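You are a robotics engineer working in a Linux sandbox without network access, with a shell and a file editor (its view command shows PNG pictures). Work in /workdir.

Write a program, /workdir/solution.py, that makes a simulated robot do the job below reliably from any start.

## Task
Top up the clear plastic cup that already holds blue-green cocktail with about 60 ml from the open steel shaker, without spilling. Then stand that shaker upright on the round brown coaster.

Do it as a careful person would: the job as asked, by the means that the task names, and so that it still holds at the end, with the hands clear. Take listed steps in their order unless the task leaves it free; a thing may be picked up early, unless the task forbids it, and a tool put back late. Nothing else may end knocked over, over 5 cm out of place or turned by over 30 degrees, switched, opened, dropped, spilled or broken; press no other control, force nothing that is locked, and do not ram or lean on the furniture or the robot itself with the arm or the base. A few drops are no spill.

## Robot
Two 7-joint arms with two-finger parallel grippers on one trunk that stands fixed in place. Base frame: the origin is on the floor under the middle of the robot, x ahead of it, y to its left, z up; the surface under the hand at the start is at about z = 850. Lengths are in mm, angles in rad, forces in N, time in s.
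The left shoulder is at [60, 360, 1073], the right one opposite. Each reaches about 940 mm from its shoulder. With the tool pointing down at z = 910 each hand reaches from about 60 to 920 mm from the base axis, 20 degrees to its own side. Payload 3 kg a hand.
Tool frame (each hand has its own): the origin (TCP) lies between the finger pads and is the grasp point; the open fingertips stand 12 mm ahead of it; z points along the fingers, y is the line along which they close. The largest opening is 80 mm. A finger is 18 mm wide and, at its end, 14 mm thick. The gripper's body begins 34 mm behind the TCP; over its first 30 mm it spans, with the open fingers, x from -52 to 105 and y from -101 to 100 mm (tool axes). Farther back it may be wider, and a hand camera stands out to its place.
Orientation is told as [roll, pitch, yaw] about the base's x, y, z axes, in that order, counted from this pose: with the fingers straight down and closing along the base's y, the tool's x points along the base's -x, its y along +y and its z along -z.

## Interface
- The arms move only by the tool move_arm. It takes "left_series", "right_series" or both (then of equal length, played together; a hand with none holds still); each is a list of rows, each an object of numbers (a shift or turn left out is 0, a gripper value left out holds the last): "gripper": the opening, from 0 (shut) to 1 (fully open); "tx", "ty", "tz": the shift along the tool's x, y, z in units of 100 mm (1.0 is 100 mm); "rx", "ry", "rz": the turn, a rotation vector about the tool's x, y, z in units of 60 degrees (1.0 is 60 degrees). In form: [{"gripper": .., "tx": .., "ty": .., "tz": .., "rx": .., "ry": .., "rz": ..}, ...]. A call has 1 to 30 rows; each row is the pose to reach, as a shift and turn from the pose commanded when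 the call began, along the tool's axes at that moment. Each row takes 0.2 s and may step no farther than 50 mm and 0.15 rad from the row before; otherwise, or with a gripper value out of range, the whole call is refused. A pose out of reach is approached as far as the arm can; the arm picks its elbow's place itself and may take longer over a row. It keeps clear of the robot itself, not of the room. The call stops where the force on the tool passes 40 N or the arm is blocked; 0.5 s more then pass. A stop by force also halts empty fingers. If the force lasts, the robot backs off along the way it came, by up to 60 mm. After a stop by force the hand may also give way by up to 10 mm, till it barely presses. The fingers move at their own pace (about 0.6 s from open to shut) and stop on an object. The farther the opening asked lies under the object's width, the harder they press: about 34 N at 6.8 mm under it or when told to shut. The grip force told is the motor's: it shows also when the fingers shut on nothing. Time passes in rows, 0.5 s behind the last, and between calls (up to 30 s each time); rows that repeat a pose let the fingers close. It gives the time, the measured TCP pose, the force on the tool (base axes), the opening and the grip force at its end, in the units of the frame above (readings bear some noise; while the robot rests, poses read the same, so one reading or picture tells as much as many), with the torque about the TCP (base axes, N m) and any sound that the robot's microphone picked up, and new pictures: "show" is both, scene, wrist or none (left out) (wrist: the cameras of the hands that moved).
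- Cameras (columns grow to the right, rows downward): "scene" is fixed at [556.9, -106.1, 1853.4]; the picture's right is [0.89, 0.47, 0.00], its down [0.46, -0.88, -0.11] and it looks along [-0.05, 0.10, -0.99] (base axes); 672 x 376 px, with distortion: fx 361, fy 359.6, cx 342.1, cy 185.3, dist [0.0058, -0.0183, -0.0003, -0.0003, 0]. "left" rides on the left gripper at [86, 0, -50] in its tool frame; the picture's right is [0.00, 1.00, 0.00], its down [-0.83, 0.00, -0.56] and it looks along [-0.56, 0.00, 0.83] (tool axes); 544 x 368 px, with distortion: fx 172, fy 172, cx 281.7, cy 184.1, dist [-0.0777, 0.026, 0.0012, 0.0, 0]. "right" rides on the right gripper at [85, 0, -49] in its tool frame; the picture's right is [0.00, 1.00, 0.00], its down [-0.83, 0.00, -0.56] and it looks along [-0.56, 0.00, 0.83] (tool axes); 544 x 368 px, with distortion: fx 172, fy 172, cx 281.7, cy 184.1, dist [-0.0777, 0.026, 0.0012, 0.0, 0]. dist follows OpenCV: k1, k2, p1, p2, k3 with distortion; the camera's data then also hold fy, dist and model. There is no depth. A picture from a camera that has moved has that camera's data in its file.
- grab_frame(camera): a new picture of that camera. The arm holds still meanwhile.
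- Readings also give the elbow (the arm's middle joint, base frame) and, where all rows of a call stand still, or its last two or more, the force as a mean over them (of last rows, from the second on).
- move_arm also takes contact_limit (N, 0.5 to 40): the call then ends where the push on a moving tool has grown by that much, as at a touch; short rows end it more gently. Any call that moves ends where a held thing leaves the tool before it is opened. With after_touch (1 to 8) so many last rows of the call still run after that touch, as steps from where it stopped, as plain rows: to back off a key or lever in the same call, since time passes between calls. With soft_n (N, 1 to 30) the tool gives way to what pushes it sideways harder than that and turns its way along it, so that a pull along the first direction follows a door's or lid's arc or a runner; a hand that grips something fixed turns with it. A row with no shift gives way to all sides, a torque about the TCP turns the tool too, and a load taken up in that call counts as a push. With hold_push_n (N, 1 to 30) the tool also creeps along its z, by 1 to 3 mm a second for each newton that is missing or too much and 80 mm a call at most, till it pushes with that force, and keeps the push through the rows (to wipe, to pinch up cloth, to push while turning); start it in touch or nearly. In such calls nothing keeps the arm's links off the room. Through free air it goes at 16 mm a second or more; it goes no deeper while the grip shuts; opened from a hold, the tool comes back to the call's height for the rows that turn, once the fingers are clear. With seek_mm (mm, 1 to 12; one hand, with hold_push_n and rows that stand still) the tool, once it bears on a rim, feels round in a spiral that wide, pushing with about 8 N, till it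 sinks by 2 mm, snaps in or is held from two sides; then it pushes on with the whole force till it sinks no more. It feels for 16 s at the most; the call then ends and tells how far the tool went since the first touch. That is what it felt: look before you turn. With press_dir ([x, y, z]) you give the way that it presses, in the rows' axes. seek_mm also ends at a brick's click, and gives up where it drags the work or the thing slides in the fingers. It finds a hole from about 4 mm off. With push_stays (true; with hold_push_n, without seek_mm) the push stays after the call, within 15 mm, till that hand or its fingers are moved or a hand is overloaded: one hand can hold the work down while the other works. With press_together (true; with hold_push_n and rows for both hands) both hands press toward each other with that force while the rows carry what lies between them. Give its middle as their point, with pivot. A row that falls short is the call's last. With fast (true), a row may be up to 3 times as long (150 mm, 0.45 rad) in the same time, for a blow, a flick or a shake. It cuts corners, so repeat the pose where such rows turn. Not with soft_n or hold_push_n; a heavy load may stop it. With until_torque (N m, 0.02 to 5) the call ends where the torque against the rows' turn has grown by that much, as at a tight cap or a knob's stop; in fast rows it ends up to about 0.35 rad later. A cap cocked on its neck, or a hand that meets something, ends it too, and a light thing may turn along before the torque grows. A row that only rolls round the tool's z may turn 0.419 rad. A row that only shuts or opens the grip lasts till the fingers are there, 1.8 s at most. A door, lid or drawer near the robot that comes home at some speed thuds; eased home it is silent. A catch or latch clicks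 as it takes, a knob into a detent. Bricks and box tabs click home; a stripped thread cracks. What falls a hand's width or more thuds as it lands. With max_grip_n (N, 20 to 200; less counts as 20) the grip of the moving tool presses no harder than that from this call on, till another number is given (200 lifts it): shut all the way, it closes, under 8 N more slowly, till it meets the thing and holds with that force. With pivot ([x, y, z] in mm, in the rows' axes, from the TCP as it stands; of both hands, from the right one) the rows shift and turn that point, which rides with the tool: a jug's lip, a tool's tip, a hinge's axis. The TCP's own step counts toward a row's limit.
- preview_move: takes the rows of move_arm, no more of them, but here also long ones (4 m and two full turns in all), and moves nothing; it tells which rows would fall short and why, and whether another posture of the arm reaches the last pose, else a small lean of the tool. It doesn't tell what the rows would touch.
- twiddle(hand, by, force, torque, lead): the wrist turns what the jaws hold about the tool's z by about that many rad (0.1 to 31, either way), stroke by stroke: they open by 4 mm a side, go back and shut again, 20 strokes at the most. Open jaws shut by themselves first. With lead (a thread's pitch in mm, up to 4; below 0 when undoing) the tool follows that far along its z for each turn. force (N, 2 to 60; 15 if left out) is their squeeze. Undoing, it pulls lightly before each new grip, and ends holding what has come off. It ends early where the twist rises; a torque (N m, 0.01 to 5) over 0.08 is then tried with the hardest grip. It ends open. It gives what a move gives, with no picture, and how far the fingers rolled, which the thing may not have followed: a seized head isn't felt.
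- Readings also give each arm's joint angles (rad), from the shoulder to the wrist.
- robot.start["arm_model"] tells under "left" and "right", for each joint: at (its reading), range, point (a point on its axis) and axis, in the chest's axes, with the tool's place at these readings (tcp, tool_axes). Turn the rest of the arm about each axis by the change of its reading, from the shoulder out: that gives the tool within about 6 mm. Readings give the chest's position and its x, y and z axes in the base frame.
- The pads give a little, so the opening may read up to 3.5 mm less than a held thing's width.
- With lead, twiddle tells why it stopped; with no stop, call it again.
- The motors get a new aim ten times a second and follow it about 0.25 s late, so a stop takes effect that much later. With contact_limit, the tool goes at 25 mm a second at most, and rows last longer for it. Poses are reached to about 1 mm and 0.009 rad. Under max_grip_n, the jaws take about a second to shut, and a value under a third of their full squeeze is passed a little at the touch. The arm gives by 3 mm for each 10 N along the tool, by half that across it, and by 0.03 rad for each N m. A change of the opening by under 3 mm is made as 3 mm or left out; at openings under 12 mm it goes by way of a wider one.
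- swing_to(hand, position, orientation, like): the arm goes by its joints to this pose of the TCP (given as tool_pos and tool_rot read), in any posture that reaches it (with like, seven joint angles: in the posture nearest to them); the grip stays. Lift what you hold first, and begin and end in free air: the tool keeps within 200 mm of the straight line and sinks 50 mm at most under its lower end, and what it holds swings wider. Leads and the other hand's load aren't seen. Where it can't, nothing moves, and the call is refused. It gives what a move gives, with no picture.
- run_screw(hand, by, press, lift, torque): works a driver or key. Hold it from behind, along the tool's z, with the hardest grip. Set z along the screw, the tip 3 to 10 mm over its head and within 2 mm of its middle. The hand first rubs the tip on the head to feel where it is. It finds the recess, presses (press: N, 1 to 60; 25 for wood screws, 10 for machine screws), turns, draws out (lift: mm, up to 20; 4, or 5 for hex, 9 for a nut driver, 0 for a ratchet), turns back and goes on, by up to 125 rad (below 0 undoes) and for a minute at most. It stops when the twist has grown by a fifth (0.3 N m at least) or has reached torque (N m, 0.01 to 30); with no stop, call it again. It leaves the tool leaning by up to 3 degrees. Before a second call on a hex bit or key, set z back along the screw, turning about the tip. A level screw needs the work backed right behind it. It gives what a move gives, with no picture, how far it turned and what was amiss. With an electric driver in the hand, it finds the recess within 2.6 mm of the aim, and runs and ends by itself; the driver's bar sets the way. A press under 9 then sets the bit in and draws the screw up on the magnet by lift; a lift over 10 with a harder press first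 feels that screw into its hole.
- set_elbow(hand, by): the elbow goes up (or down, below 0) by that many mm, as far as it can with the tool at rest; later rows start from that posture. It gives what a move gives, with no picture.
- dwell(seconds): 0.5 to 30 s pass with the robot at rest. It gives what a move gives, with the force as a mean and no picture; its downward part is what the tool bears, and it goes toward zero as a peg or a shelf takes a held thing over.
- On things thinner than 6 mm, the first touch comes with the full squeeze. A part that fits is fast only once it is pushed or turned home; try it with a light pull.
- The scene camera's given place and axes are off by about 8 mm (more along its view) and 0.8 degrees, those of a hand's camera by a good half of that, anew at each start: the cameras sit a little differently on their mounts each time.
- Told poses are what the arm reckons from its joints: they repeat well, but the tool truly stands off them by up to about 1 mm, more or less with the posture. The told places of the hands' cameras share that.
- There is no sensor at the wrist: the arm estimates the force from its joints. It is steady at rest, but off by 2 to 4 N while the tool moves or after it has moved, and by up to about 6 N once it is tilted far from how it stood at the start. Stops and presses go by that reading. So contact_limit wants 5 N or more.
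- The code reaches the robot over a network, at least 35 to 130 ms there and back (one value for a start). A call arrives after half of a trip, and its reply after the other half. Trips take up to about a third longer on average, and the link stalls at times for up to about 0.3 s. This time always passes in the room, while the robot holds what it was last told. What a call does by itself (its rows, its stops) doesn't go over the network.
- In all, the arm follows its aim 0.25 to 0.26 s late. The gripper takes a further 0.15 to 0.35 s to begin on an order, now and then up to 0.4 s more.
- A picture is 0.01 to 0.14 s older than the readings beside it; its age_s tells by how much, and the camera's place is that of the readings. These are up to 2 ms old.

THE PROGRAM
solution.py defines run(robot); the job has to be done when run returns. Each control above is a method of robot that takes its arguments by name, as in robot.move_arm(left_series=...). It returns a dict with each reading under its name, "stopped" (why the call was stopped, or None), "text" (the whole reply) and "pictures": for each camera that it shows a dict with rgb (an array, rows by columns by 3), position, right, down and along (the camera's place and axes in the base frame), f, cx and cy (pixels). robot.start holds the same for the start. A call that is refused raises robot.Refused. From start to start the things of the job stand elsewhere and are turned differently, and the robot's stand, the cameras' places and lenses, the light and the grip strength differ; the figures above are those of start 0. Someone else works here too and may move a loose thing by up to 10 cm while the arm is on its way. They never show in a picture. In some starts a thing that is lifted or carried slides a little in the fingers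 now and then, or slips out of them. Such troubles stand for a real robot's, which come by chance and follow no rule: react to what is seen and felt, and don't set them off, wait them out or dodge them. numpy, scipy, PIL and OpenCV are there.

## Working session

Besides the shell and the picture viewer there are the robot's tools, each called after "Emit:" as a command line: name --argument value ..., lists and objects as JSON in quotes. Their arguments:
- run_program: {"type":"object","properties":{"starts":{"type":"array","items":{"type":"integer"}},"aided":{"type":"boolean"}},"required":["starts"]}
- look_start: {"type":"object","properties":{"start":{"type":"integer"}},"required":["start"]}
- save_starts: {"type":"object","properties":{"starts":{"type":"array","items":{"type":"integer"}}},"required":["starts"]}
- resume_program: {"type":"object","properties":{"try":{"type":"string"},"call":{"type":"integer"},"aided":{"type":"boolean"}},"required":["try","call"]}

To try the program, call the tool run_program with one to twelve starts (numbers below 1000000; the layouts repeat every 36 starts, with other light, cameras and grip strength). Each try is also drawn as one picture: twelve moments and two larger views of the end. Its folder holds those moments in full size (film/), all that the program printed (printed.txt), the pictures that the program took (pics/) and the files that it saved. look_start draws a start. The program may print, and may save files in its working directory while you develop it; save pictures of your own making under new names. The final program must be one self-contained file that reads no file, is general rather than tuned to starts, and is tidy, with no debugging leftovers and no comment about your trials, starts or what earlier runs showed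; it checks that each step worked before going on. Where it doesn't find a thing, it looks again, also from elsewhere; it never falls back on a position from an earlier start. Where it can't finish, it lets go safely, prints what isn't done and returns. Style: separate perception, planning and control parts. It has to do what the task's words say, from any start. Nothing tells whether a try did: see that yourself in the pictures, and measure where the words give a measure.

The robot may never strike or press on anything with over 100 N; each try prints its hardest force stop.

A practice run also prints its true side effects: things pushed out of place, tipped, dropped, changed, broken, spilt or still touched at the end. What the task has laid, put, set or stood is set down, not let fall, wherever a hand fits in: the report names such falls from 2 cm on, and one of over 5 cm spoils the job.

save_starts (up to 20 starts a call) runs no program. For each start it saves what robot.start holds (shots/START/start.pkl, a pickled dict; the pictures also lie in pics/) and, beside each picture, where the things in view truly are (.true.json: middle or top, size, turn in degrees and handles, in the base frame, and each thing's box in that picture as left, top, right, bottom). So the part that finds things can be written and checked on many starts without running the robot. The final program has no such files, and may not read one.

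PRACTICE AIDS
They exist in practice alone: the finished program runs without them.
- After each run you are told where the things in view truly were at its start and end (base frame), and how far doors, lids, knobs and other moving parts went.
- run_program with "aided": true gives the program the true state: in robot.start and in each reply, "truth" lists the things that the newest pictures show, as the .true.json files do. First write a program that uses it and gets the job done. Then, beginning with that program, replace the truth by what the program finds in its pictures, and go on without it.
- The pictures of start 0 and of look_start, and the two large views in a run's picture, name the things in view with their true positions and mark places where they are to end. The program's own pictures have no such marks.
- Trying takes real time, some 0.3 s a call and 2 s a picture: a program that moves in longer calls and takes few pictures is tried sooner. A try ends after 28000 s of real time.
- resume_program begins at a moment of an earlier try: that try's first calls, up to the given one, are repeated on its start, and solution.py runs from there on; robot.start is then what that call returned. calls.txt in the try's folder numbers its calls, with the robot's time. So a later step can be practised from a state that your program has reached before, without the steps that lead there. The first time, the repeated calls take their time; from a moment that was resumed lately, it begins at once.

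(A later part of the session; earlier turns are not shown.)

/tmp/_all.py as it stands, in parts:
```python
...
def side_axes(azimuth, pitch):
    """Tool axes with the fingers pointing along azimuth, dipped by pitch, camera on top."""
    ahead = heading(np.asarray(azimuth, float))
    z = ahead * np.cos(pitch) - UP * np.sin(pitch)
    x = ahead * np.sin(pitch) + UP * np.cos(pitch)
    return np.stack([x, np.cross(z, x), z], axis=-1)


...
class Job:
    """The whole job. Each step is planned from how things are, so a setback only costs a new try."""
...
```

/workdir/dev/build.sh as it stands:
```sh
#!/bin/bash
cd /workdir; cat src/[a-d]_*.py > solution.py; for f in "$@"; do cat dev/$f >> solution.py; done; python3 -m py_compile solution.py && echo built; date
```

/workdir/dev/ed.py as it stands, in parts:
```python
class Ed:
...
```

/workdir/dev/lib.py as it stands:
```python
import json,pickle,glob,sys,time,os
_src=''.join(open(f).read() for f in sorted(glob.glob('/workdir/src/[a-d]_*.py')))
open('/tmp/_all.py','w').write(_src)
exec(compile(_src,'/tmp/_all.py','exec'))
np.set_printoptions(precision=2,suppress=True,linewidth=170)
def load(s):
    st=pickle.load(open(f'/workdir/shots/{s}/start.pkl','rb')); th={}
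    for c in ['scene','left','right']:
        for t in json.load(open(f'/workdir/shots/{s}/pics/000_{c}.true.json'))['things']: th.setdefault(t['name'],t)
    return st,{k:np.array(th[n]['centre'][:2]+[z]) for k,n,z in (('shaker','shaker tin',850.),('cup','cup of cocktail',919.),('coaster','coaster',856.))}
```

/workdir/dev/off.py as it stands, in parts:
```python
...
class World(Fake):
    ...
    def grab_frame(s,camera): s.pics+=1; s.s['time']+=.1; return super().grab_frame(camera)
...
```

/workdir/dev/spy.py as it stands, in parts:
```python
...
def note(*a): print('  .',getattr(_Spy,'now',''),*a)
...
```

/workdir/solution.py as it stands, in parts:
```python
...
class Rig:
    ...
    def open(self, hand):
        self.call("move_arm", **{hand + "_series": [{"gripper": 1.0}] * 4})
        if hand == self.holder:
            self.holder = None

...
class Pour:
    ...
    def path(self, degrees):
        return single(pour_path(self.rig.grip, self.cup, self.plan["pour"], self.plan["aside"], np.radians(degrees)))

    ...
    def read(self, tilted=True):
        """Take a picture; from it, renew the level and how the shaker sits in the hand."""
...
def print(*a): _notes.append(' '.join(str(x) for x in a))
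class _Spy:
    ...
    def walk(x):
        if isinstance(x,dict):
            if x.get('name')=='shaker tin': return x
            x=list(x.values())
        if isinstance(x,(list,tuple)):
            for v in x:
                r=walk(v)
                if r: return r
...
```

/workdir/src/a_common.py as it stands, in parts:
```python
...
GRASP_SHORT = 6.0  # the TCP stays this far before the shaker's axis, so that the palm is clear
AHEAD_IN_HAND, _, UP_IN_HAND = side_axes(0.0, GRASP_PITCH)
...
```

```bash
cd /workdir && cat dev/ed.py && cp -r src src_v2 && python3 - <<'E'
import sys; sys.path.insert(0,'dev')
from ed import Ed
with Ed('a_common.py') as e:
    e("    lean: float = 0.0\n","    lean: float = 0.0\n    ahead: float = 0.0\n")
    e("between_pads = GRASP_SHORT * AHEAD_IN_HAND","between_pads = (GRASP_SHORT + self.ahead) * AHEAD_IN_HAND")
with Ed('b_see.py') as e:
    e("np.array([6.0, 2.0, 0.1])","np.array([6.0, 2.0, 0.1, 3.0])")
with Ed('c_plan.py') as e:
    e("AFTERFLOW_S = 0.65","AFTERFLOW_S = 0.5")
E
diff -r src src_v2; dev/build.sh; awk 'length>120' solution.py | wc -l; python3 -m pyflakes solution.py 2>&1 | head
```

```text
class Ed:
    def __init__(s,name): s.p='/workdir/src/'+name; s.s=open(s.p).read()
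    def __enter__(s): return s
    def __call__(s,a,b):
        assert s.s.count(a)==1,(s.s.count(a),a); s.s=s.s.replace(a,b)
    def between(s,a,b,new):
        i=s.s.index(a); j=s.s.index(b,i) if b else len(s.s); s.s=s.s[:i]+new+s.s[j:]
    def __exit__(s,t,*a):
        if t is None: open(s.p,'w').write(s.s)
diff -r src/a_common.py src_v2/a_common.py
125d124
<     ahead: float = 0.0
133c132
<         between_pads = (GRASP_SHORT + self.ahead) * AHEAD_IN_HAND + [0.0, self.aside, 0.0]
---
>         between_pads = GRASP_SHORT * AHEAD_IN_HAND + [0.0, self.aside, 0.0]
diff -r src/b_see.py src_v2/b_see.py
289c289
<     return fit_outline(view, image, mouth, astuple(grip), np.array([6.0, 2.0, 0.1, 3.0]),
---
>     return fit_outline(view, image, mouth, astuple(grip), np.array([6.0, 2.0, 0.1]),
diff -r src/c_plan.py src_v2/c_plan.py
37c37
< AFTERFLOW_S = 0.5  # the stream runs on for this long after the picture on which it is stopped
---
> AFTERFLOW_S = 0.65  # the stream runs on for this long after the picture on which it is stopped
built
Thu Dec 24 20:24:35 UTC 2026
1
python3.13: No module named pyflakes
```

```bash
cd /workdir && awk 'length>120{print FILENAME": "FNR": "$0}' solution.py; cat > dev/unused.py <<'E'
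import ast,collections
src=open('/workdir/solution.py').read(); t=ast.parse(src)
uses=collections.Counter()
for n in ast.walk(t):
    if isinstance(n,ast.Name) and isinstance(n.ctx,ast.Load): uses[n.id]+=1
    if isinstance(n,ast.Attribute) and isinstance(n.ctx,ast.Load): uses[n.attr]+=1
for n in ast.walk(t):
    if isinstance(n,(ast.FunctionDef,ast.ClassDef)) and not uses[n.name] and not n.name.startswith('__'): print('unused def',n.name)
    if isinstance(n,ast.Name) and isinstance(n.ctx,ast.Store) and not uses[n.id] and n.id!='_': print('unused var',n.id,n.lineno)
    if isinstance(n,ast.Attribute) and isinstance(n.ctx,ast.Store) and not uses[n.attr]: print('unused attr',n.attr,n.lineno)
    if isinstance(n,(ast.Import,ast.ImportFrom)):
        for a in n.names:
            if not uses[a.asname or a.name]: print('unused import',a.name)
    if isinstance(n,ast.FunctionDef):
        loc={x.id for x in ast.walk(n) if isinstance(x,ast.Name) and isinstance(x.ctx,ast.Load)}
        for a in n.args.args:
            if a.arg not in loc and a.arg!='self': print('unused arg',n.name,a.arg)
        for x in ast.walk(n):
            if isinstance(x,ast.Name) and isinstance(x.ctx,ast.Store) and x.id not in loc and x.id!='_': print('unused local',n.name,x.id)
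E
python3 dev/unused.py; grep -n "truth\|open(" solution.py
```

```text
solution.py: 890:     tools = [side_axes(side + np.pi + options["squint"], np.radians(pitch)) * [roll, roll, 1] for pitch, roll in stances]
1012:    def is_open(self, hand):
1041:        if self.is_open(camera) and len(errors) < 5:
1095:    def open(self, hand):
1304:        self.rig.open(hand)
1315:        if not rig.is_open(hand):
1414:        rig.open(hand)
```

```bash
cd /workdir && python3 - <<'E'
import sys; sys.path.insert(0,'dev')
from ed import Ed
with Ed('c_plan.py') as e:
    e("""    tools = [side_axes(side + np.pi + options["squint"], np.radians(pitch)) * [roll, roll, 1] for pitch, roll in stances]
""","""    facing = side + np.pi + options["squint"]
    tools = [side_axes(facing, np.radians(pitch)) * [roll, roll, 1] for pitch, roll in stances]
""")
E
dev/build.sh && timeout 500 python3 dev/off.py 0 11 2>&1 | tail -8
```

```text
built
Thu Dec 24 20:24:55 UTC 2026
0 t=103 calls 41 pics 34 off 0 | look_at/r:0 inspect_cup:0 survey:0 take:7(left) pour:1 look_at/r:0 put_on_coaster:0 Poured about 55 ml.
11 t=135 calls 55 pics 41 off 0 | look_at/r:0 inspect_cup:0 survey:0 take:2(right) pour:1 put_aside:1 put_on_coaster:1 survey:0 take:1(left) look_at/r:0 put_on_coaster:0 Poured about 55 ml.
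```

Emit:
run_program --starts '[108,109,110,111,112,113,114,115,116,117,118,119]' --aided false

```text
start 108: the program ran to its end; ended at 118 s after 93 calls; force stops 0; side effects: none; picture: runs/014_start108/film.png
truly, at the start (base frame, mm): shaker tin middle [583.0, -94.0, 920.0], turned 129.0 degrees; cup of cocktail middle [656.0, -252.0, 882.0], turned -90.0 degrees; coaster middle [548.0, 167.0, 853.0], turned 141.0 degrees; fifth lane carriage middle [634.0, -258.0, 843.0], slid to 600.0 (shut 0.0, open 674.0); fifth lane button middle [408.0, -310.0, 853.0], slid to -0.0 (shut 0.0, open 3.0); third lane button middle [388.0, 292.0, 853.0], slid to -0.0 (shut 0.0, open 3.0); fourth lane button middle [384.0, -6.0, 853.0], slid to -0.0 (shut 0.0, open 3.0); sixth lane button middle [442.0, -605.0, 853.0], slid to -0.0 (shut 0.0, open 3.0)
truly, at the end (base frame, mm): shaker tin middle [552.0, 164.0, 926.0], turned 128.0 degrees; cup of cocktail middle [656.0, -252.0, 882.0], turned -90.0 degrees; coaster middle [548.0, 167.0, 853.0], turned 141.0 degrees; second lane button middle [424.0, 574.0, 853.0], slid to -0.0 (shut 0.0, open 3.0); sixth lane button middle [442.0, -605.0, 853.0], slid to -0.0 (shut 0.0, open 3.0); fifth lane button middle [408.0, -310.0, 853.0], slid to -0.0 (shut 0.0, open 3.0); third lane button middle [388.0, 292.0, 853.0], slid to -0.0 (shut 0.0, open 3.0)
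truly, parts that move: fifth lane carriage slides from 0 (shut) to 674 (open) mm: 600 at the start, 600 to 600 on the way, 600 at the end; fifth lane button slides from 0 (shut) to 3 (open) mm: -0 at the start, -0 to -0 on the way, -0 at the end; third lane button slides from 0 (shut) to 3 (open) mm: -0 at the start, -0 to -0 on the way, -0 at the end; fourth lane button slides from 0 (shut) to 3 (open) mm: -0 at the start, -0 to -0 on the way, -0 at the end; sixth lane button slides from 0 (shut) to 3 (open) mm: -0 at the start, -0 to -0 on the way, -0 at the end; second lane button slides from 0 (shut) to 3 (open) mm: -0 at the start, -0 to -0 on the way, -0 at the end
Poured about 62 ml.

start 109: the program ran to its end; ended at 121 s after 96 calls; force stops 0; side effects: none; picture: runs/014_start109/film.png
truly, at the start (base frame, mm): shaker tin middle [749.0, -72.0, 920.0], turned -48.0 degrees; cup of cocktail middle [656.0, -252.0, 882.0], turned -90.0 degrees; coaster middle [702.0, 175.0, 853.0], turned 90.0 degrees; third lane button middle [388.0, 292.0, 853.0], slid to -0.0 (shut 0.0, open 3.0); fourth lane button middle [384.0, -6.0, 853.0], slid to -0.0 (shut 0.0, open 3.0); fifth lane carriage middle [634.0, -258.0, 843.0], slid to 600.0 (shut 0.0, open 674.0); fifth lane button middle [408.0, -310.0, 853.0], slid to -0.0 (shut 0.0, open 3.0)
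truly, at the end (base frame, mm): shaker tin middle [703.0, 174.0, 926.0], turned -51.0 degrees; cup of cocktail middle [656.0, -252.0, 882.0], turned -90.0 degrees; coaster middle [705.0, 168.0, 853.0], turned 89.0 degrees; sixth lane button middle [442.0, -605.0, 853.0], slid to -0.0 (shut 0.0, open 3.0); fifth lane button middle [408.0, -310.0, 853.0], slid to -0.0 (shut 0.0, open 3.0); third lane button middle [388.0, 292.0, 853.0], slid to -0.0 (shut 0.0, open 3.0)
truly, parts that move: third lane button slides from 0 (shut) to 3 (open) mm: -0 at the start, -0 to -0 on the way, -0 at the end; fourth lane button slides from 0 (shut) to 3 (open) mm: -0 at the start, -0 to -0 on the way, -0 at the end; fifth lane carriage slides from 0 (shut) to 674 (open) mm: 600 at the start, 600 to 600 on the way, 600 at the end; fifth lane button slides from 0 (shut) to 3 (open) mm: -0 at the start, -0 to -0 on the way, -0 at the end; sixth lane button slides from 0 (shut) to 3 (open) mm: -0 at the start, -0 to -0 on the way, -0 at the end; second lane button slides from 0 (shut) to 3 (open) mm: -0 at the start, -0 to -0 on the way, -0 at the end
Setback: the shaker slid down in the fingers (left hand).
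Poured about 62 ml.

start 110: the program ran to its end; ended at 120 s after 88 calls; force stops 0; side effects: none; picture: runs/014_start110/film.png
truly, at the start (base frame, mm): shaker tin middle [728.0, -203.0, 920.0], turned 172.0 degrees; cup of cocktail middle [706.0, -302.0, 882.0], turned -90.0 degrees; coaster middle [771.0, 119.0, 853.0], turned -14.0 degrees; fifth lane button middle [458.0, -360.0, 853.0], slid to -0.0 (shut 0.0, open 3.0); fourth lane button middle [434.0, -56.0, 853.0], slid to -0.0 (shut 0.0, open 3.0); third lane button middle [438.0, 242.0, 853.0], slid to -0.0 (shut 0.0, open 3.0); fifth lane carriage middle [684.0, -308.0, 843.0], slid to 600.0 (shut 0.0, open 674.0)
truly, at the end (base frame, mm): shaker tin middle [776.0, 121.0, 926.0], turned 178.0 degrees; cup of cocktail middle [706.0, -302.0, 882.0], turned -90.0 degrees; coaster middle [772.0, 116.0, 853.0], turned -14.0 degrees; second lane button middle [474.0, 524.0, 853.0], slid to -0.0 (shut 0.0, open 3.0); fifth lane button middle [458.0, -360.0, 853.0], slid to -0.0 (shut 0.0, open 3.0); sixth lane button middle [492.0, -655.0, 853.0], slid to -0.0 (shut 0.0, open 3.0); third lane button middle [438.0, 242.0, 853.0], slid to -0.0 (shut 0.0, open 3.0)
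truly, parts that move: fifth lane button slides from 0 (shut) to 3 (open) mm: -0 at the start, -0 to -0 on the way, -0 at the end; fourth lane button slides from 0 (shut) to 3 (open) mm: -0 at the start, -0 to -0 on the way, -0 at the end; third lane button slides from 0 (shut) to 3 (open) mm: -0 at the start, -0 to -0 on the way, -0 at the end; fifth lane carriage slides from 0 (shut) to 674 (open) mm: 600 at the start, 600 to 600 on the way, 600 at the end; sixth lane button slides from 0 (shut) to 3 (open) mm: -0 at the start, -0 to -0 on the way, -0 at the end; second lane button slides from 0 (shut) to 3 (open) mm: -0 at the start, -0 to -0 on the way, -0 at the end
Poured about 62 ml.

start 111: the program ran to its end; ended at 107 s after 84 calls; force stops 0; side effects: none; picture: runs/014_start111/film.png
truly, at the start (base frame, mm): shaker tin middle [613.0, -149.0, 920.0], turned 25.0 degrees; cup of cocktail middle [706.0, -302.0, 882.0], turned -90.0 degrees; coaster middle [716.0, 70.0, 853.0], turned -178.0 degrees; fifth lane button middle [458.0, -360.0, 853.0], slid to -0.0 (shut 0.0, open 3.0); fourth lane button middle [434.0, -56.0, 853.0], slid to -0.0 (shut 0.0, open 3.0); fifth lane carriage middle [684.0, -308.0, 843.0], slid to 600.0 (shut 0.0, open 674.0)
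truly, at the end (base frame, mm): shaker tin middle [770.0, -212.0, 920.0], turned 27.0 degrees; cup of cocktail middle [706.0, -302.0, 882.0], turned -90.0 degrees; coaster middle [716.0, 70.0, 853.0], turned -178.0 degrees; second lane button middle [474.0, 524.0, 853.0], slid to -0.0 (shut 0.0, open 3.0); fifth lane button middle [458.0, -360.0, 853.0], slid to -0.0 (shut 0.0, open 3.0); sixth lane button middle [492.0, -655.0, 853.0], slid to -0.0 (shut 0.0, open 3.0); third lane button middle [438.0, 242.0, 853.0], slid to -0.0 (shut 0.0, open 3.0)
truly, parts that move: fifth lane button slides from 0 (shut) to 3 (open) mm: -0 at the start, -0 to -0 on the way, -0 at the end; fourth lane button slides from 0 (shut) to 3 (open) mm: -0 at the start, -0 to -0 on the way, -0 at the end; fifth lane carriage slides from 0 (shut) to 674 (open) mm: 600 at the start, 600 to 600 on the way, 600 at the end; sixth lane button slides from 0 (shut) to 3 (open) mm: -0 at the start, -0 to -0 on the way, -0 at the end; second lane button slides from 0 (shut) to 3 (open) mm: -0 at the start, -0 to -0 on the way, -0 at the end; third lane button slides from 0 (shut) to 3 (open) mm: -0 at the start, -0 to -0 on the way, -0 at the end
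Setback: the shaker slid down in the fingers (left hand).
Setback: no free spot to put the shaker down.
Setback: no free spot to put the shaker down.
Setback: no free spot to put the shaker down.
Setback: no free spot to put the shaker down.
Setback: no free spot to put the shaker down.
Setback: no free spot to put the shaker down.
While winding up: no free spot to put the shaker down.
Poured about 64 ml.
Not done: the shaker does not stand on the coaster.

start 112: the program ran to its end; ended at 114 s after 90 calls; force stops 0; side effects: none; picture: runs/014_start112/film.png
truly, at the start (base frame, mm): shaker tin middle [772.0, -86.0, 920.0], turned 32.0 degrees; cup of cocktail middle [756.0, -252.0, 882.0], turned -90.0 degrees; coaster middle [666.0, 157.0, 853.0], turned -103.0 degrees; third lane button middle [488.0, 292.0, 853.0], slid to -0.0 (shut 0.0, open 3.0); fifth lane button middle [508.0, -310.0, 853.0], slid to -0.0 (shut 0.0, open 3.0); fourth lane button middle [484.0, -6.0, 853.0], slid to -0.0 (shut 0.0, open 3.0)
truly, at the end (base frame, mm): shaker tin middle [668.0, 155.0, 926.0], turned 35.0 degrees; cup of cocktail middle [756.0, -252.0, 882.0], turned -90.0 degrees; coaster middle [666.0, 157.0, 853.0], turned -103.0 degrees; second lane button middle [524.0, 574.0, 853.0], slid to -0.0 (shut 0.0, open 3.0); fifth lane button middle [508.0, -310.0, 853.0], slid to -0.0 (shut 0.0, open 3.0); sixth lane button middle [542.0, -605.0, 853.0], slid to -0.0 (shut 0.0, open 3.0); third lane button middle [488.0, 292.0, 853.0], slid to -0.0 (shut 0.0, open 3.0)
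truly, parts that move: third lane button slides from 0 (shut) to 3 (open) mm: -0 at the start, -0 to -0 on the way, -0 at the end; fifth lane button slides from 0 (shut) to 3 (open) mm: -0 at the start, -0 to -0 on the way, -0 at the end; fourth lane button slides from 0 (shut) to 3 (open) mm: -0 at the start, -0 to -0 on the way, -0 at the end; sixth lane button slides from 0 (shut) to 3 (open) mm: -0 at the start, -0 to -0 on the way, -0 at the end; second lane button slides from 0 (shut) to 3 (open) mm: -0 at the start, -0 to -0 on the way, -0 at the end; fifth lane carriage slides from 0 (shut) to 674 (open) mm: 600 at the start, 600 to 600 on the way, 600 at the end
Poured about 62 ml.

start 113: the program ran to its end; ended at 118 s after 88 calls; force stops 0; side effects: none; picture: runs/014_start113/film.png
truly, at the start (base frame, mm): shaker tin middle [603.0, -132.0, 920.0], turned 83.0 degrees; cup of cocktail middle [706.0, -252.0, 882.0], turned -90.0 degrees; coaster middle [736.0, -80.0, 853.0], turned -56.0 degrees; fifth lane button middle [458.0, -310.0, 853.0], slid to -0.0 (shut 0.0, open 3.0); sixth lane button middle [492.0, -605.0, 853.0], slid to -0.0 (shut 0.0, open 3.0); fourth lane button middle [434.0, -6.0, 853.0], slid to -0.0 (shut 0.0, open 3.0); fifth lane carriage middle [684.0, -258.0, 843.0], slid to 600.0 (shut 0.0, open 674.0); third lane button middle [438.0, 292.0, 853.0], slid to -0.0 (shut 0.0, open 3.0)
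truly, at the end (base frame, mm): shaker tin middle [736.0, -85.0, 926.0], turned 85.0 degrees; cup of cocktail middle [706.0, -252.0, 882.0], turned -90.0 degrees; coaster middle [736.0, -80.0, 853.0], turned -56.0 degrees; sixth lane button middle [492.0, -605.0, 853.0], slid to -0.0 (shut 0.0, open 3.0); fifth lane button middle [458.0, -310.0, 853.0], slid to -0.0 (shut 0.0, open 3.0); third lane button middle [438.0, 292.0, 853.0], slid to -0.0 (shut 0.0, open 3.0)
truly, parts that move: fifth lane button slides from 0 (shut) to 3 (open) mm: -0 at the start, -0 to -0 on the way, -0 at the end; sixth lane button slides from 0 (shut) to 3 (open) mm: -0 at the start, -0 to -0 on the way, -0 at the end; fourth lane button slides from 0 (shut) to 3 (open) mm: -0 at the start, -0 to -0 on the way, -0 at the end; fifth lane carriage slides from 0 (shut) to 674 (open) mm: 600 at the start, 600 to 600 on the way, 600 at the end; third lane button slides from 0 (shut) to 3 (open) mm: -0 at the start, -0 to -0 on the way, -0 at the end; second lane button slides from 0 (shut) to 3 (open) mm: -0 at the start, -0 to -0 on the way, -0 at the end
Poured about 59 ml.

start 114: the program ran to its end; ended at 108 s after 88 calls; force stops 0; side effects: none; picture: runs/014_start114/film.png
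truly, at the start (base frame, mm): shaker tin middle [896.0, -289.0, 920.0], turned 66.0 degrees; cup of cocktail middle [756.0, -202.0, 882.0], turned -90.0 degrees; coaster middle [669.0, 160.0, 853.0], turned 10.0 degrees; fifth lane button middle [508.0, -260.0, 853.0], slid to -0.0 (shut 0.0, open 3.0); fourth lane button middle [484.0, 44.0, 853.0], slid to -0.0 (shut 0.0, open 3.0); third lane button middle [488.0, 342.0, 853.0], slid to -0.0 (shut 0.0, open 3.0); sixth lane button middle [542.0, -555.0, 853.0], slid to -0.0 (shut 0.0, open 3.0); fifth lane carriage middle [734.0, -208.0, 843.0], slid to 600.0 (shut 0.0, open 674.0)
truly, at the end (base frame, mm): shaker tin middle [668.0, 165.0, 926.0], turned 72.0 degrees; cup of cocktail middle [756.0, -202.0, 882.0], turned -90.0 degrees; coaster middle [669.0, 160.0, 853.0], turned 10.0 degrees; third lane button middle [488.0, 342.0, 853.0], slid to -0.0 (shut 0.0, open 3.0); sixth lane button middle [542.0, -555.0, 853.0], slid to -0.0 (shut 0.0, open 3.0); second lane button middle [524.0, 624.0, 853.0], slid to -0.0 (shut 0.0, open 3.0); fifth lane button middle [508.0, -260.0, 853.0], slid to -0.0 (shut 0.0, open 3.0)
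truly, parts that move: fifth lane button slides from 0 (shut) to 3 (open) mm: -0 at the start, -0 to -0 on the way, -0 at the end; fourth lane button slides from 0 (shut) to 3 (open) mm: -0 at the start, -0 to -0 on the way, -0 at the end; third lane button slides from 0 (shut) to 3 (open) mm: -0 at the start, -0 to -0 on the way, -0 at the end; sixth lane button slides from 0 (shut) to 3 (open) mm: -0 at the start, -0 to -0 on the way, -0 at the end; fifth lane carriage slides from 0 (shut) to 674 (open) mm: 600 at the start, 600 to 600 on the way, 600 at the end; second lane button slides from 0 (shut) to 3 (open) mm: -0 at the start, -0 to -0 on the way, -0 at the end; sixth lane carriage slides from 0 (shut) to 684 (open) mm: 0 at the start, 0 to 0 on the way, 0 at the end
Poured about 59 ml.

start 115: the program ran to its end; ended at 116 s after 91 calls; force stops 0; side effects: none; picture: runs/014_start115/film.png
truly, at the start (base frame, mm): shaker tin middle [663.0, -87.0, 920.0], turned -62.0 degrees; cup of cocktail middle [706.0, -202.0, 882.0], turned -90.0 degrees; coaster middle [613.0, 462.0, 853.0], turned 135.0 degrees; third lane button middle [438.0, 342.0, 853.0], slid to -0.0 (shut 0.0, open 3.0); fifth lane button middle [458.0, -260.0, 853.0], slid to -0.0 (shut 0.0, open 3.0); fifth lane carriage middle [684.0, -208.0, 843.0], slid to 600.0 (shut 0.0, open 674.0)
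truly, at the end (base frame, mm): shaker tin middle [613.0, 460.0, 926.0], turned -64.0 degrees; cup of cocktail middle [706.0, -202.0, 882.0], turned -90.0 degrees; coaster middle [613.0, 462.0, 853.0], turned 135.0 degrees; sixth lane button middle [492.0, -555.0, 853.0], slid to -0.0 (shut 0.0, open 3.0); third lane button middle [438.0, 342.0, 853.0], slid to -0.0 (shut 0.0, open 3.0); fifth lane button middle [458.0, -260.0, 853.0], slid to -0.0 (shut 0.0, open 3.0)
truly, parts that move: third lane button slides from 0 (shut) to 3 (open) mm: -0 at the start, -0 to -0 on the way, -0 at the end; fifth lane button slides from 0 (shut) to 3 (open) mm: -0 at the start, -0 to -0 on the way, -0 at the end; fifth lane carriage slides from 0 (shut) to 674 (open) mm: 600 at the start, 600 to 600 on the way, 600 at the end; sixth lane button slides from 0 (shut) to 3 (open) mm: -0 at the start, -0 to -0 on the way, -0 at the end; second lane button slides from 0 (shut) to 3 (open) mm: -0 at the start, -0 to -0 on the way, -0 at the end; fourth lane button slides from 0 (shut) to 3 (open) mm: -0 at the start, -0 to -0 on the way, -0 at the end
Poured about 60 ml.

start 116: the program ran to its end; ended at 114 s after 90 calls; force stops 0; side effects: none; picture: runs/014_start116/film.png
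truly, at the start (base frame, mm): shaker tin middle [820.0, -106.0, 920.0], turned -118.0 degrees; cup of cocktail middle [756.0, -252.0, 882.0], turned -90.0 degrees; coaster middle [598.0, 399.0, 853.0], turned -92.0 degrees; third lane button middle [488.0, 292.0, 853.0], slid to -0.0 (shut 0.0, open 3.0); fifth lane button middle [508.0, -310.0, 853.0], slid to -0.0 (shut 0.0, open 3.0); fifth lane carriage middle [734.0, -258.0, 843.0], slid to 600.0 (shut 0.0, open 674.0); fourth lane button middle [484.0, -6.0, 853.0], slid to -0.0 (shut 0.0, open 3.0)
truly, at the end (base frame, mm): shaker tin middle [599.0, 399.0, 926.0], turned -127.0 degrees; cup of cocktail middle [756.0, -252.0, 882.0], turned -90.0 degrees; coaster middle [598.0, 398.0, 853.0], turned -92.0 degrees; second lane button middle [524.0, 574.0, 853.0], slid to -0.0 (shut 0.0, open 3.0); fifth lane button middle [508.0, -310.0, 853.0], slid to -0.0 (shut 0.0, open 3.0); sixth lane button middle [542.0, -605.0, 853.0], slid to -0.0 (shut 0.0, open 3.0); third lane button middle [488.0, 292.0, 853.0], slid to -0.0 (shut 0.0, open 3.0)
truly, parts that move: third lane button slides from 0 (shut) to 3 (open) mm: -0 at the start, -0 to -0 on the way, -0 at the end; fifth lane button slides from 0 (shut) to 3 (open) mm: -0 at the start, -0 to -0 on the way, -0 at the end; fifth lane carriage slides from 0 (shut) to 674 (open) mm: 600 at the start, 600 to 600 on the way, 600 at the end; fourth lane button slides from 0 (shut) to 3 (open) mm: -0 at the start, -0 to -0 on the way, -0 at the end; sixth lane button slides from 0 (shut) to 3 (open) mm: -0 at the start, -0 to -0 on the way, -0 at the end; second lane button slides from 0 (shut) to 3 (open) mm: -0 at the start, -0 to -0 on the way, -0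 at the end; first lane button slides from 0 (shut) to 3 (open) mm: -0 at the start, -0 to -0 on the way, -0 at the end
Poured about 63 ml.

start 117: the program ran to its end; ended at 118 s after 88 calls; force stops 0; side effects: none; picture: runs/014_start117/film.png
truly, at the start (base frame, mm): shaker tin middle [860.0, -18.0, 920.0], turned -19.0 degrees; cup of cocktail middle [706.0, -202.0, 882.0], turned -90.0 degrees; coaster middle [716.0, 247.0, 853.0], turned 120.0 degrees; fifth lane button middle [458.0, -260.0, 853.0], slid to -0.0 (shut 0.0, open 3.0); third lane button middle [438.0, 342.0, 853.0], slid to -0.0 (shut 0.0, open 3.0); fifth lane carriage middle [684.0, -208.0, 843.0], slid to 600.0 (shut 0.0, open 674.0); fourth lane button middle [434.0, 44.0, 853.0], slid to -0.0 (shut 0.0, open 3.0)
truly, at the end (base frame, mm): shaker tin middle [718.0, 237.0, 926.0], turned -14.0 degrees; cup of cocktail middle [706.0, -202.0, 882.0], turned -90.0 degrees; coaster middle [716.0, 247.0, 853.0], turned 120.0 degrees; sixth lane button middle [492.0, -555.0, 853.0], slid to -0.0 (shut 0.0, open 3.0); third lane button middle [438.0, 342.0, 853.0], slid to -0.0 (shut 0.0, open 3.0); second lane button middle [474.0, 624.0, 853.0], slid to -0.0 (shut 0.0, open 3.0); fifth lane button middle [458.0, -260.0, 853.0], slid to -0.0 (shut 0.0, open 3.0)
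truly, parts that move: fifth lane button slides from 0 (shut) to 3 (open) mm: -0 at the start, -0 to -0 on the way, -0 at the end; third lane button slides from 0 (shut) to 3 (open) mm: -0 at the start, -0 to -0 on the way, -0 at the end; fifth lane carriage slides from 0 (shut) to 674 (open) mm: 600 at the start, 600 to 600 on the way, 600 at the end; fourth lane button slides from 0 (shut) to 3 (open) mm: -0 at the start, -0 to -0 on the way, -0 at the end; sixth lane button slides from 0 (shut) to 3 (open) mm: -0 at the start, -0 to -0 on the way, -0 at the end; second lane button slides from 0 (shut) to 3 (open) mm: -0 at the start, -0 to -0 on the way, -0 at the end; fourth lane carriage slides from 0 (shut) to 685 (open) mm: 0 at the start, 0 to 0 on the way, 0 at the end
Poured about 62 ml.

start 118: the program ran to its end; ended at 113 s after 86 calls; force stops 0; side effects: none; picture: runs/014_start118/film.png
truly, at the start (base frame, mm): shaker tin middle [581.0, -209.0, 920.0], turned 112.0 degrees; cup of cocktail middle [756.0, -252.0, 882.0], turned -90.0 degrees; coaster middle [730.0, 201.0, 853.0], turned 26.0 degrees; fifth lane button middle [508.0, -310.0, 853.0], slid to -0.0 (shut 0.0, open 3.0); third lane button middle [488.0, 292.0, 853.0], slid to -0.0 (shut 0.0, open 3.0); fourth lane button middle [484.0, -6.0, 853.0], slid to -0.0 (shut 0.0, open 3.0); sixth lane button middle [542.0, -605.0, 853.0], slid to -0.0 (shut 0.0, open 3.0); fifth lane carriage middle [734.0, -258.0, 843.0], slid to 600.0 (shut 0.0, open 674.0)
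truly, at the end (base frame, mm): shaker tin middle [731.0, 208.0, 926.0], turned 129.0 degrees; cup of cocktail middle [756.0, -252.0, 882.0], turned -90.0 degrees; coaster middle [729.0, 199.0, 853.0], turned 26.0 degrees; second lane button middle [524.0, 574.0, 853.0], slid to -0.0 (shut 0.0, open 3.0); fifth lane button middle [508.0, -310.0, 853.0], slid to -0.0 (shut 0.0, open 3.0); sixth lane button middle [542.0, -605.0, 853.0], slid to -0.0 (shut 0.0, open 3.0); third lane button middle [488.0, 292.0, 853.0], slid to -0.0 (shut 0.0, open 3.0)
truly, parts that move: fifth lane button slides from 0 (shut) to 3 (open) mm: -0 at the start, -0 to -0 on the way, -0 at the end; third lane button slides from 0 (shut) to 3 (open) mm: -0 at the start, -0 to -0 on the way, -0 at the end; fourth lane button slides from 0 (shut) to 3 (open) mm: -0 at the start, -0 to -0 on the way, -0 at the end; sixth lane button slides from 0 (shut) to 3 (open) mm: -0 at the start, -0 to -0 on the way, -0 at the end; fifth lane carriage slides from 0 (shut) to 674 (open) mm: 600 at the start, 600 to 600 on the way, 600 at the end; second lane button slides from 0 (shut) to 3 (open) mm: -0 at the start, -0 to -0 on the way, -0 at the end
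Poured about 60 ml.

start 119: the program ran to its end; ended at 129 s after 95 calls; force stops 0; side effects: none; picture: runs/014_start119/film.png
truly, at the start (base frame, mm): shaker tin middle [882.0, -96.0, 920.0], turned 69.0 degrees; cup of cocktail middle [706.0, -302.0, 882.0], turned -90.0 degrees; coaster middle [849.0, 145.0, 853.0], turned 144.0 degrees; fifth lane button middle [458.0, -360.0, 853.0], slid to -0.0 (shut 0.0, open 3.0); fifth lane carriage middle [684.0, -308.0, 843.0], slid to 600.0 (shut 0.0, open 674.0); third lane button middle [438.0, 242.0, 853.0], slid to -0.0 (shut 0.0, open 3.0)
truly, at the end (base frame, mm): shaker tin middle [849.0, 146.0, 926.0], turned 101.0 degrees; cup of cocktail middle [706.0, -302.0, 882.0], turned -90.0 degrees; coaster middle [849.0, 145.0, 853.0], turned 144.0 degrees; second lane button middle [474.0, 524.0, 853.0], slid to -0.0 (shut 0.0, open 3.0); fifth lane button middle [458.0, -360.0, 853.0], slid to -0.0 (shut 0.0, open 3.0); sixth lane button middle [492.0, -655.0, 853.0], slid to -0.0 (shut 0.0, open 3.0); third lane button middle [438.0, 242.0, 853.0], slid to -0.0 (shut 0.0, open 3.0)
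truly, parts that move: fifth lane button slides from 0 (shut) to 3 (open) mm: -0 at the start, -0 to -0 on the way, -0 at the end; fifth lane carriage slides from 0 (shut) to 674 (open) mm: 600 at the start, 600 to 600 on the way, 600 at the end; third lane button slides from 0 (shut) to 3 (open) mm: -0 at the start, -0 to -0 on the way, -0 at the end; sixth lane button slides from 0 (shut) to 3 (open) mm: -0 at the start, -0 to -0 on the way, -0 at the end; second lane button slides from 0 (shut) to 3 (open) mm: -0 at the start, -0 to -0 on the way, -0 at the end; fourth lane button slides from 0 (shut) to 3 (open) mm: -0 at the start, -0 to -0 on the way, -0 at the end; fourth lane carriage slides from 0 (shut) to 685 (open) mm: 0 at the start, 0 to 0 on the way, 0 at the end
Poured about 62 ml.
```

View /workdir/runs/014_start111/film.png

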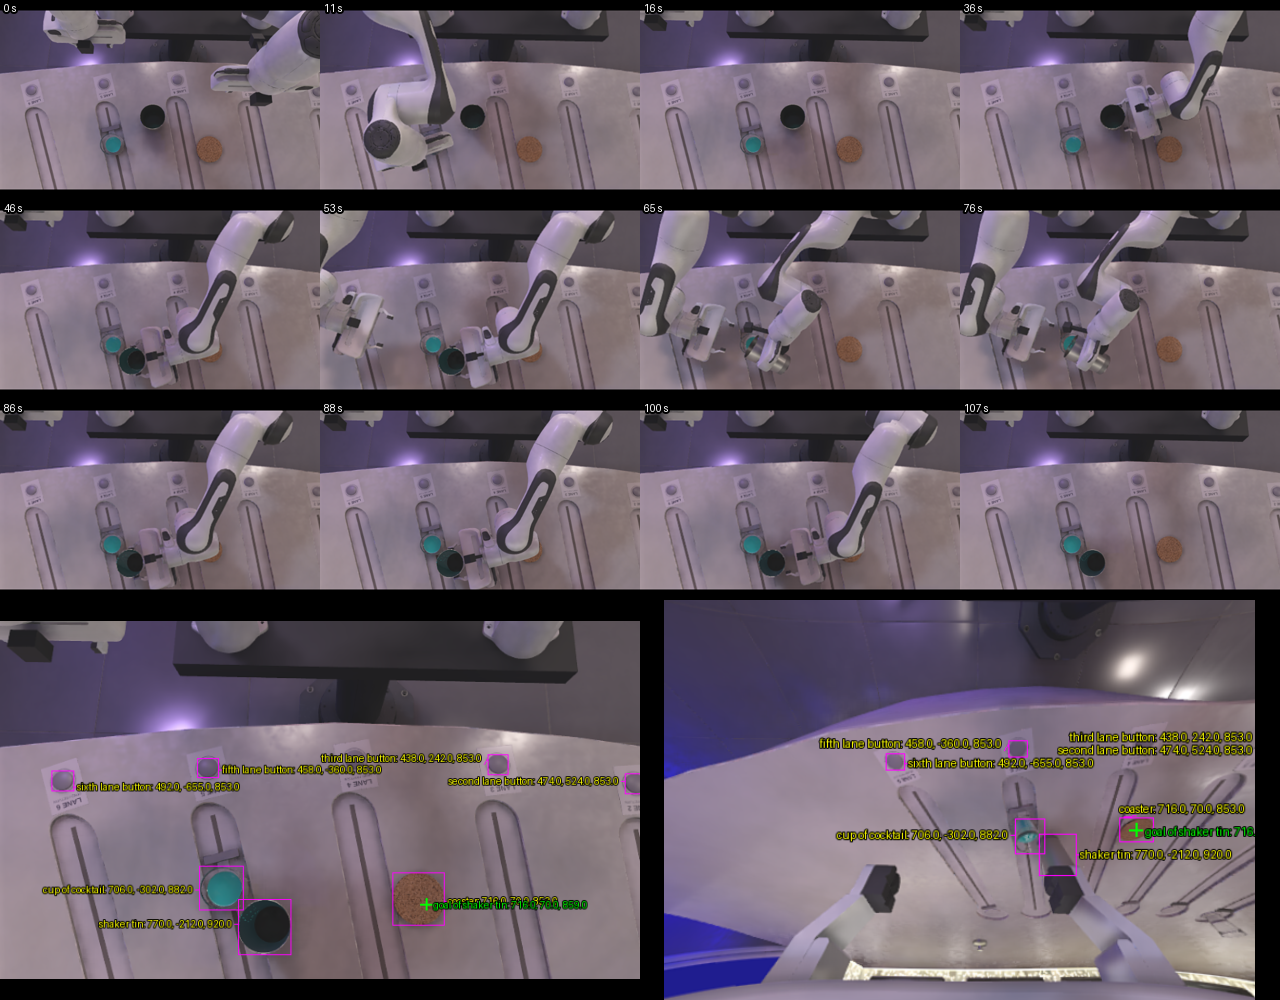

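```bash
cd /workdir && cut -c1-220 runs/014_start111/calls.txt | tail -62; ls runs/014_start111/pics | tail -50 | tr '\n' ' '; cat dev/spy.py
```

```text
23 45.6 s move_arm
24 45.6 s grab_frame
25 48.2 s move_arm
26 49.0 s move_arm
27 49.9 s move_arm
28 52.8 s swing_to
29 54.6 s move_arm
30 54.6 s grab_frame
31 57.5 s move_arm
32 57.6 s grab_frame
33 59.5 s move_arm
34 59.6 s grab_frame
35 61.2 s move_arm
36 61.2 s grab_frame
37 62.1 s move_arm
38 62.1 s grab_frame
39 62.9 s move_arm
40 63.0 s grab_frame
41 63.8 s move_arm
42 63.9 s grab_frame
43 64.7 s move_arm
44 64.8 s grab_frame
45 65.6 s move_arm
46 65.6 s grab_frame
47 66.5 s move_arm
48 66.5 s grab_frame
49 67.3 s move_arm
50 67.4 s grab_frame
51 68.4 s move_arm
52 68.4 s grab_frame
53 69.3 s move_arm
54 69.3 s grab_frame
55 70.3 s move_arm
56 70.4 s grab_frame
57 71.2 s move_arm
58 71.3 s grab_frame
59 72.2 s move_arm
60 72.3 s grab_frame
61 73.1 s move_arm
62 73.2 s grab_frame
63 74.0 s move_arm
64 74.0 s grab_frame
65 75.7 s move_arm
66 76.8 s dwell
67 76.9 s grab_frame
68 80.9 s move_arm
69 81.0 s grab_frame
70 83.2 s move_arm
71 86.1 s swing_to
72 86.2 s grab_frame
73 86.2 s grab_frame
74 86.9 s grab_frame
75 87.0 s grab_frame
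76 87.7 s grab_frame
77 87.8 s grab_frame
78 90.9 s move_arm
79 94.4 s move_arm
80 95.8 s move_arm
81 98.0 s move_arm
82 100.2 s move_arm
83 103.2 s move_arm
84 106.9 s swing_to
038_right.json 038_right.png 041_right.json 041_right.png 043_right.json 043_right.png 045_right.json 045_right.png 047_right.json 047_right.png 049_right.json 049_right.png 052_right.json 052_right.png 054_right.json 054_right.png 056_right.json 056_right.png 058_right.json 058_right.png 060_right.json 060_right.png 062_right.json 062_right.png 065_right.json 065_right.png 067_right.json 067_right.png 069_right.json 069_right.png 071_right.json 071_right.png 073_right.json 073_right.png 077_right.json 077_right.png 080_right.json 080_right.png 084_scene.json 084_scene.png 085_right.json 085_right.png 086_scene.json 086_scene.png 087_right.json 087_right.png 088_scene.json 088_scene.png 089_right.json 089_right.png 

import pickle as _pickle, traceback as _tb, builtins as _b
_notes=[]
def print(*a): _notes.append(' '.join(str(x) for x in a))
class _Spy:
    def __init__(s,r): s._r=r; s.start=r.start; s.Refused=r.Refused; s.log=[('start',{},r.start)]; s.n=0
    def __getattr__(s,name):
        f=getattr(s._r,name)
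        def g(**kw):
            o=f(**kw); s.n+=1; s.log.append((name,kw,o)); _Spy.now=(s.n,o.get('time'))
            if o.get('stopped') or 'out of reach' in o.get('text','') or 'sound' in o.get('text','') or 'heard' in o.get('text',''):
                print('##',s.n,name,(o.get('stopped') or '')[:90],[l for l in o['text'].split('\n') if 'reach' in l or 'sound' in l or 'heard' in l])
            return o
        return g
def note(*a): print('  .',getattr(_Spy,'now',''),*a)
_run=run
def run(robot):
    np.set_printoptions(precision=2,suppress=True,linewidth=200)
    spy=_Spy(robot)
    try: _run(spy)
    except Exception: print(_tb.format_exc()[-900:]); _b.print('CRASH')
    finally:
        _pickle.dump(spy.log,open('log.pkl','wb')); open('notes.txt','w').write('\n'.join(_notes)+'\n')
```

```bash
cd /workdir && cat > dev/dbg.py <<'E'

_pp=Job.plan_placing
def _plan_placing(self,spot):
    r=_pp(self,spot)
    if r is None and not getattr(self,'_dumped',0):
        self._dumped=1
        _pickle.dump(dict(spot=spot,grip=astuple(self.rig.grip),holder=self.rig.holder,state={k:v for k,v in self.rig.state.items() if k!='pictures'},seen={k:(v.place,v.doubt) for k,v in self.seen.items()},spots=self.spots),open('fail.pkl','wb'))
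    note('placing',spot,self.rig.grip,r is not None)
    return r
Job.plan_placing=_plan_placing
E
dev/build.sh spy.py dbg.py
```

```text
built
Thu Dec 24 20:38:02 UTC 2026
```

Emit:
run_program --starts '[111]' --aided true

```text
start 111: the program ran to its end; ended at 114 s after 88 calls; force stops 0; side effects: none; picture: runs/015_start111/film.png
truly, at the start (base frame, mm): shaker tin middle [613.0, -149.0, 920.0], turned 25.0 degrees; cup of cocktail middle [706.0, -302.0, 882.0], turned -90.0 degrees; coaster middle [716.0, 70.0, 853.0], turned -178.0 degrees; fifth lane button middle [458.0, -360.0, 853.0], slid to -0.0 (shut 0.0, open 3.0); fourth lane button middle [434.0, -56.0, 853.0], slid to -0.0 (shut 0.0, open 3.0); fifth lane carriage middle [684.0, -308.0, 843.0], slid to 600.0 (shut 0.0, open 674.0)
truly, at the end (base frame, mm): shaker tin middle [716.0, 63.0, 926.0], turned 27.0 degrees; cup of cocktail middle [706.0, -302.0, 882.0], turned -90.0 degrees; coaster middle [716.0, 70.0, 853.0], turned -178.0 degrees; second lane button middle [474.0, 524.0, 853.0], slid to -0.0 (shut 0.0, open 3.0); fifth lane button middle [458.0, -360.0, 853.0], slid to -0.0 (shut 0.0, open 3.0); sixth lane button middle [492.0, -655.0, 853.0], slid to -0.0 (shut 0.0, open 3.0); third lane button middle [438.0, 242.0, 853.0], slid to -0.0 (shut 0.0, open 3.0)
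truly, parts that move: fifth lane button slides from 0 (shut) to 3 (open) mm: -0 at the start, -0 to -0 on the way, -0 at the end; fourth lane button slides from 0 (shut) to 3 (open) mm: -0 at the start, -0 to -0 on the way, -0 at the end; fifth lane carriage slides from 0 (shut) to 674 (open) mm: 600 at the start, 600 to 600 on the way, 600 at the end; sixth lane button slides from 0 (shut) to 3 (open) mm: -0 at the start, -0 to -0 on the way, -0 at the end; second lane button slides from 0 (shut) to 3 (open) mm: -0 at the start, -0 to -0 on the way, -0 at the end; third lane button slides from 0 (shut) to 3 (open) mm: -0 at the start, -0 to -0 on the way, -0 at the end
```

```bash
cd /workdir && cat runs/015_start111/notes.txt; cat dev/g1.py | head -50; python3 dev/ev.py 015_start111; head -30 runs/014_start111/calls.txt | tr '\n' ';'; echo; head -34 runs/015_start111/calls.txt | tr '\n' ';'
```

```text
  . (70, None) placing [711.34  63.6  856.  ] Grip(rise=np.float64(-1.3466138509327301), aside=np.float64(0.11195447394179794), lean=np.float64(0.039551188521285335), ahead=np.float64(-1.7629667465461525)) True
## 79 move_arm stopped in row 14 (left hand): the force on the tool changed by as much as was asked; the  []
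Poured about 62 ml.
import sys; sys.path.insert(0,'/workdir/dev')
from ana import *
class R0:
    def __init__(s,st): s.start=st
def replay(r):
    L=log(r); rig=Rig(R0(L[0][2]))
    for i,(n,kw,o) in enumerate(L):
        rig.state.update(o); views={c:rig.view(c,p) for c,p in (o.get('pictures') or {}).items()}
        yield i,n,kw,o,rig,views
if __name__=='__main__':
  for r in sys.argv[1:]:
    g=None; out=[]; ts=[]
    for i,n,kw,o,rig,views in replay(r):
        h=[h for h in HANDS if rig.gap(h)<79.3]
        if not h: continue
        h=h[0]
        if g is None: g=Grip(); g0=rig.gap(h); ns={k:len(v) for k,v in rig.shifts.items()}
        rise=(g0-rig.gap(h))/.125
        if rise<min(g.rise,0)-5: g=replace(g,rise=rise)
        tcp,tool=rig.pose(h)
        if other(h) in views and (tool@UP_IN_HAND)[2]<.8:
            t0=time.process_time(); f=fit_grip(views[other(h)],tcp,tool,g); ts.append(time.process_time()-t0); g=Grip(*f.values)
            t=thing(o,'shaker tin'); c=(np.array(t['centre'])-tcp)@tool
            out.append(np.r_[i,f.share,f.values[:2],np.degrees(f.values[2]),g.foot+70*g.axis-c,np.degrees(np.arccos((tool@g.axis)[2]))-t['tilt']])
    out=np.array(out); print(r,h,ns,'t',round(np.mean(ts),3),'min share',out[:,1].min().round(2)); print('   ',out[0].round(1),'\n   ',out[-1].round(1),'sd',out[:,5:].std(0).round(1))
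015_start111
   GRASP left 20 38.7 c [13.7  0.4  4.2] gap 76.0 24.6 tilt 0 0 z 920.0
   slip left 36 59.4 c [14.6 -0.2  7. ] gap 75.0 22.9 tilt 62 62 z 952.0
1 1.4 s swing_to;2 4.2 s swing_to;3 4.4 s grab_frame;4 4.4 s grab_frame;5 4.6 s grab_frame;6 8.8 s swing_to;7 10.6 s move_arm;8 10.8 s grab_frame;9 13.8 s move_arm;10 16.1 s swing_to;11 16.2 s grab_frame;12 16.4 s grab_frame;13 30.5 s swing_to;14 31.3 s move_arm;15 31.4 s grab_frame;16 34.3 s move_arm;17 34.3 s grab_frame;18 36.1 s move_arm;19 38.5 s move_arm;20 39.8 s move_arm;21 39.9 s grab_frame;22 42.8 s move_arm;23 45.6 s move_arm;24 45.6 s grab_frame;25 48.2 s move_arm;26 49.0 s move_arm;27 49.9 s move_arm;28 52.8 s swing_to;29 54.6 s move_arm;30 54.6 s grab_frame;
1 1.5 s swing_to;2 4.4 s swing_to;3 4.4 s grab_frame;4 4.5 s grab_frame;5 4.7 s grab_frame;6 8.3 s swing_to;7 10.1 s move_arm;8 10.2 s grab_frame;9 12.4 s move_arm;10 14.7 s swing_to;11 14.9 s grab_frame;12 15.1 s grab_frame;13 29.9 s swing_to;14 30.7 s move_arm;15 30.7 s grab_frame;16 32.9 s move_arm;17 33.0 s grab_frame;18 34.8 s move_arm;19 37.3 s move_arm;20 38.7 s move_arm;21 38.8 s grab_frame;22 42.1 s move_arm;23 44.8 s move_arm;24 45.8 s move_arm;25 48.6 s swing_to;26 50.4 s move_arm;27 50.5 s grab_frame;28 53.3 s move_arm;29 53.4 s grab_frame;30 55.3 s move_arm;31 55.4 s grab_frame;32 57.0 s move_arm;33 57.0 s grab_frame;34 57.9 s move_arm;
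```

```bash
cd /workdir && cat > solution.py <<'E'
import pickle
def run(robot):
    out=[robot.start, robot.grab_frame(camera="right"), robot.grab_frame(camera="scene"), robot.grab_frame(camera="left")]
    pickle.dump(out,open('dump.pkl','wb'))
E
```

```text
(no output)
```

Emit:
resume_program --try "014_start111" --call 69 --aided true

```text
start 111: the program ran to its end; ended at 81 s after 3 calls; force stops 0; side effects: shaker is still touched; picture: runs/016_start111/film.png
truly, at the start (base frame, mm): shaker tin middle [613.0, -149.0, 920.0], turned 25.0 degrees; cup of cocktail middle [706.0, -302.0, 882.0], turned -90.0 degrees; coaster middle [716.0, 70.0, 853.0], turned -178.0 degrees; fifth lane button middle [458.0, -360.0, 853.0], slid to -0.0 (shut 0.0, open 3.0); fourth lane button middle [434.0, -56.0, 853.0], slid to -0.0 (shut 0.0, open 3.0); fifth lane carriage middle [684.0, -308.0, 843.0], slid to 600.0 (shut 0.0, open 674.0)
truly, at the end (base frame, mm): shaker tin middle [770.0, -212.0, 950.0], turned 27.0 degrees; cup of cocktail middle [706.0, -302.0, 882.0], turned -90.0 degrees; coaster middle [716.0, 70.0, 853.0], turned -178.0 degrees; fifth lane carriage middle [684.0, -308.0, 843.0], slid to 600.0 (shut 0.0, open 674.0); fifth lane button middle [458.0, -360.0, 853.0], slid to -0.0 (shut 0.0, open 3.0); fourth lane button middle [434.0, -56.0, 853.0], slid to -0.0 (shut 0.0, open 3.0)
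truly, parts that move: fifth lane button slides from 0 (shut) to 3 (open) mm: -0 at the start, -0 to -0 on the way, -0 at the end; fourth lane button slides from 0 (shut) to 3 (open) mm: -0 at the start, -0 to -0 on the way, -0 at the end; fifth lane carriage slides from 0 (shut) to 674 (open) mm: 600 at the start, 600 to 600 on the way, 600 at the end; sixth lane button slides from 0 (shut) to 3 (open) mm: -0 at the start, -0 to -0 on the way, -0 at the end; second lane button slides from 0 (shut) to 3 (open) mm: -0 at the start, -0 to -0 on the way, -0 at the end; third lane button slides from 0 (shut) to 3 (open) mm: -0 at the start, -0 to -0 on the way, -0 at the end
```

Emit:
resume_program --try "014_start111" --call 67 --aided true

```text
start 111: the program ran to its end; ended at 77 s after 3 calls; force stops 0; side effects: shaker tipped; shaker is still touched; picture: runs/017_start111/film.png
truly, at the start (base frame, mm): shaker tin middle [613.0, -149.0, 920.0], turned 25.0 degrees; cup of cocktail middle [706.0, -302.0, 882.0], turned -90.0 degrees; coaster middle [716.0, 70.0, 853.0], turned -178.0 degrees; fifth lane button middle [458.0, -360.0, 853.0], slid to -0.0 (shut 0.0, open 3.0); fourth lane button middle [434.0, -56.0, 853.0], slid to -0.0 (shut 0.0, open 3.0); fifth lane carriage middle [684.0, -308.0, 843.0], slid to 600.0 (shut 0.0, open 674.0)
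truly, at the end (base frame, mm): shaker tin middle [747.0, -229.0, 961.0], turned 0.0 degrees; cup of cocktail middle [706.0, -302.0, 882.0], turned -90.0 degrees; coaster middle [716.0, 70.0, 853.0], turned -178.0 degrees; fifth lane carriage middle [684.0, -308.0, 843.0], slid to 600.0 (shut 0.0, open 674.0); fifth lane button middle [458.0, -360.0, 853.0], slid to -0.0 (shut 0.0, open 3.0); fourth lane button middle [434.0, -56.0, 853.0], slid to -0.0 (shut 0.0, open 3.0)
truly, parts that move: fifth lane button slides from 0 (shut) to 3 (open) mm: -0 at the start, -0 to -0 on the way, -0 at the end; fourth lane button slides from 0 (shut) to 3 (open) mm: -0 at the start, -0 to -0 on the way, -0 at the end; fifth lane carriage slides from 0 (shut) to 674 (open) mm: 600 at the start, 600 to 600 on the way, 600 at the end; sixth lane button slides from 0 (shut) to 3 (open) mm: -0 at the start, -0 to -0 on the way, -0 at the end; second lane button slides from 0 (shut) to 3 (open) mm: -0 at the start, -0 to -0 on the way, -0 at the end; third lane button slides from 0 (shut) to 3 (open) mm: -0 at the start, -0 to -0 on the way, -0 at the end
```

```bash
cd /workdir && dev/build.sh; ls runs | tail -3
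```

```text
built
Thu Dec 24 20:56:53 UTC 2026
015_start111
016_start111
017_start111
```

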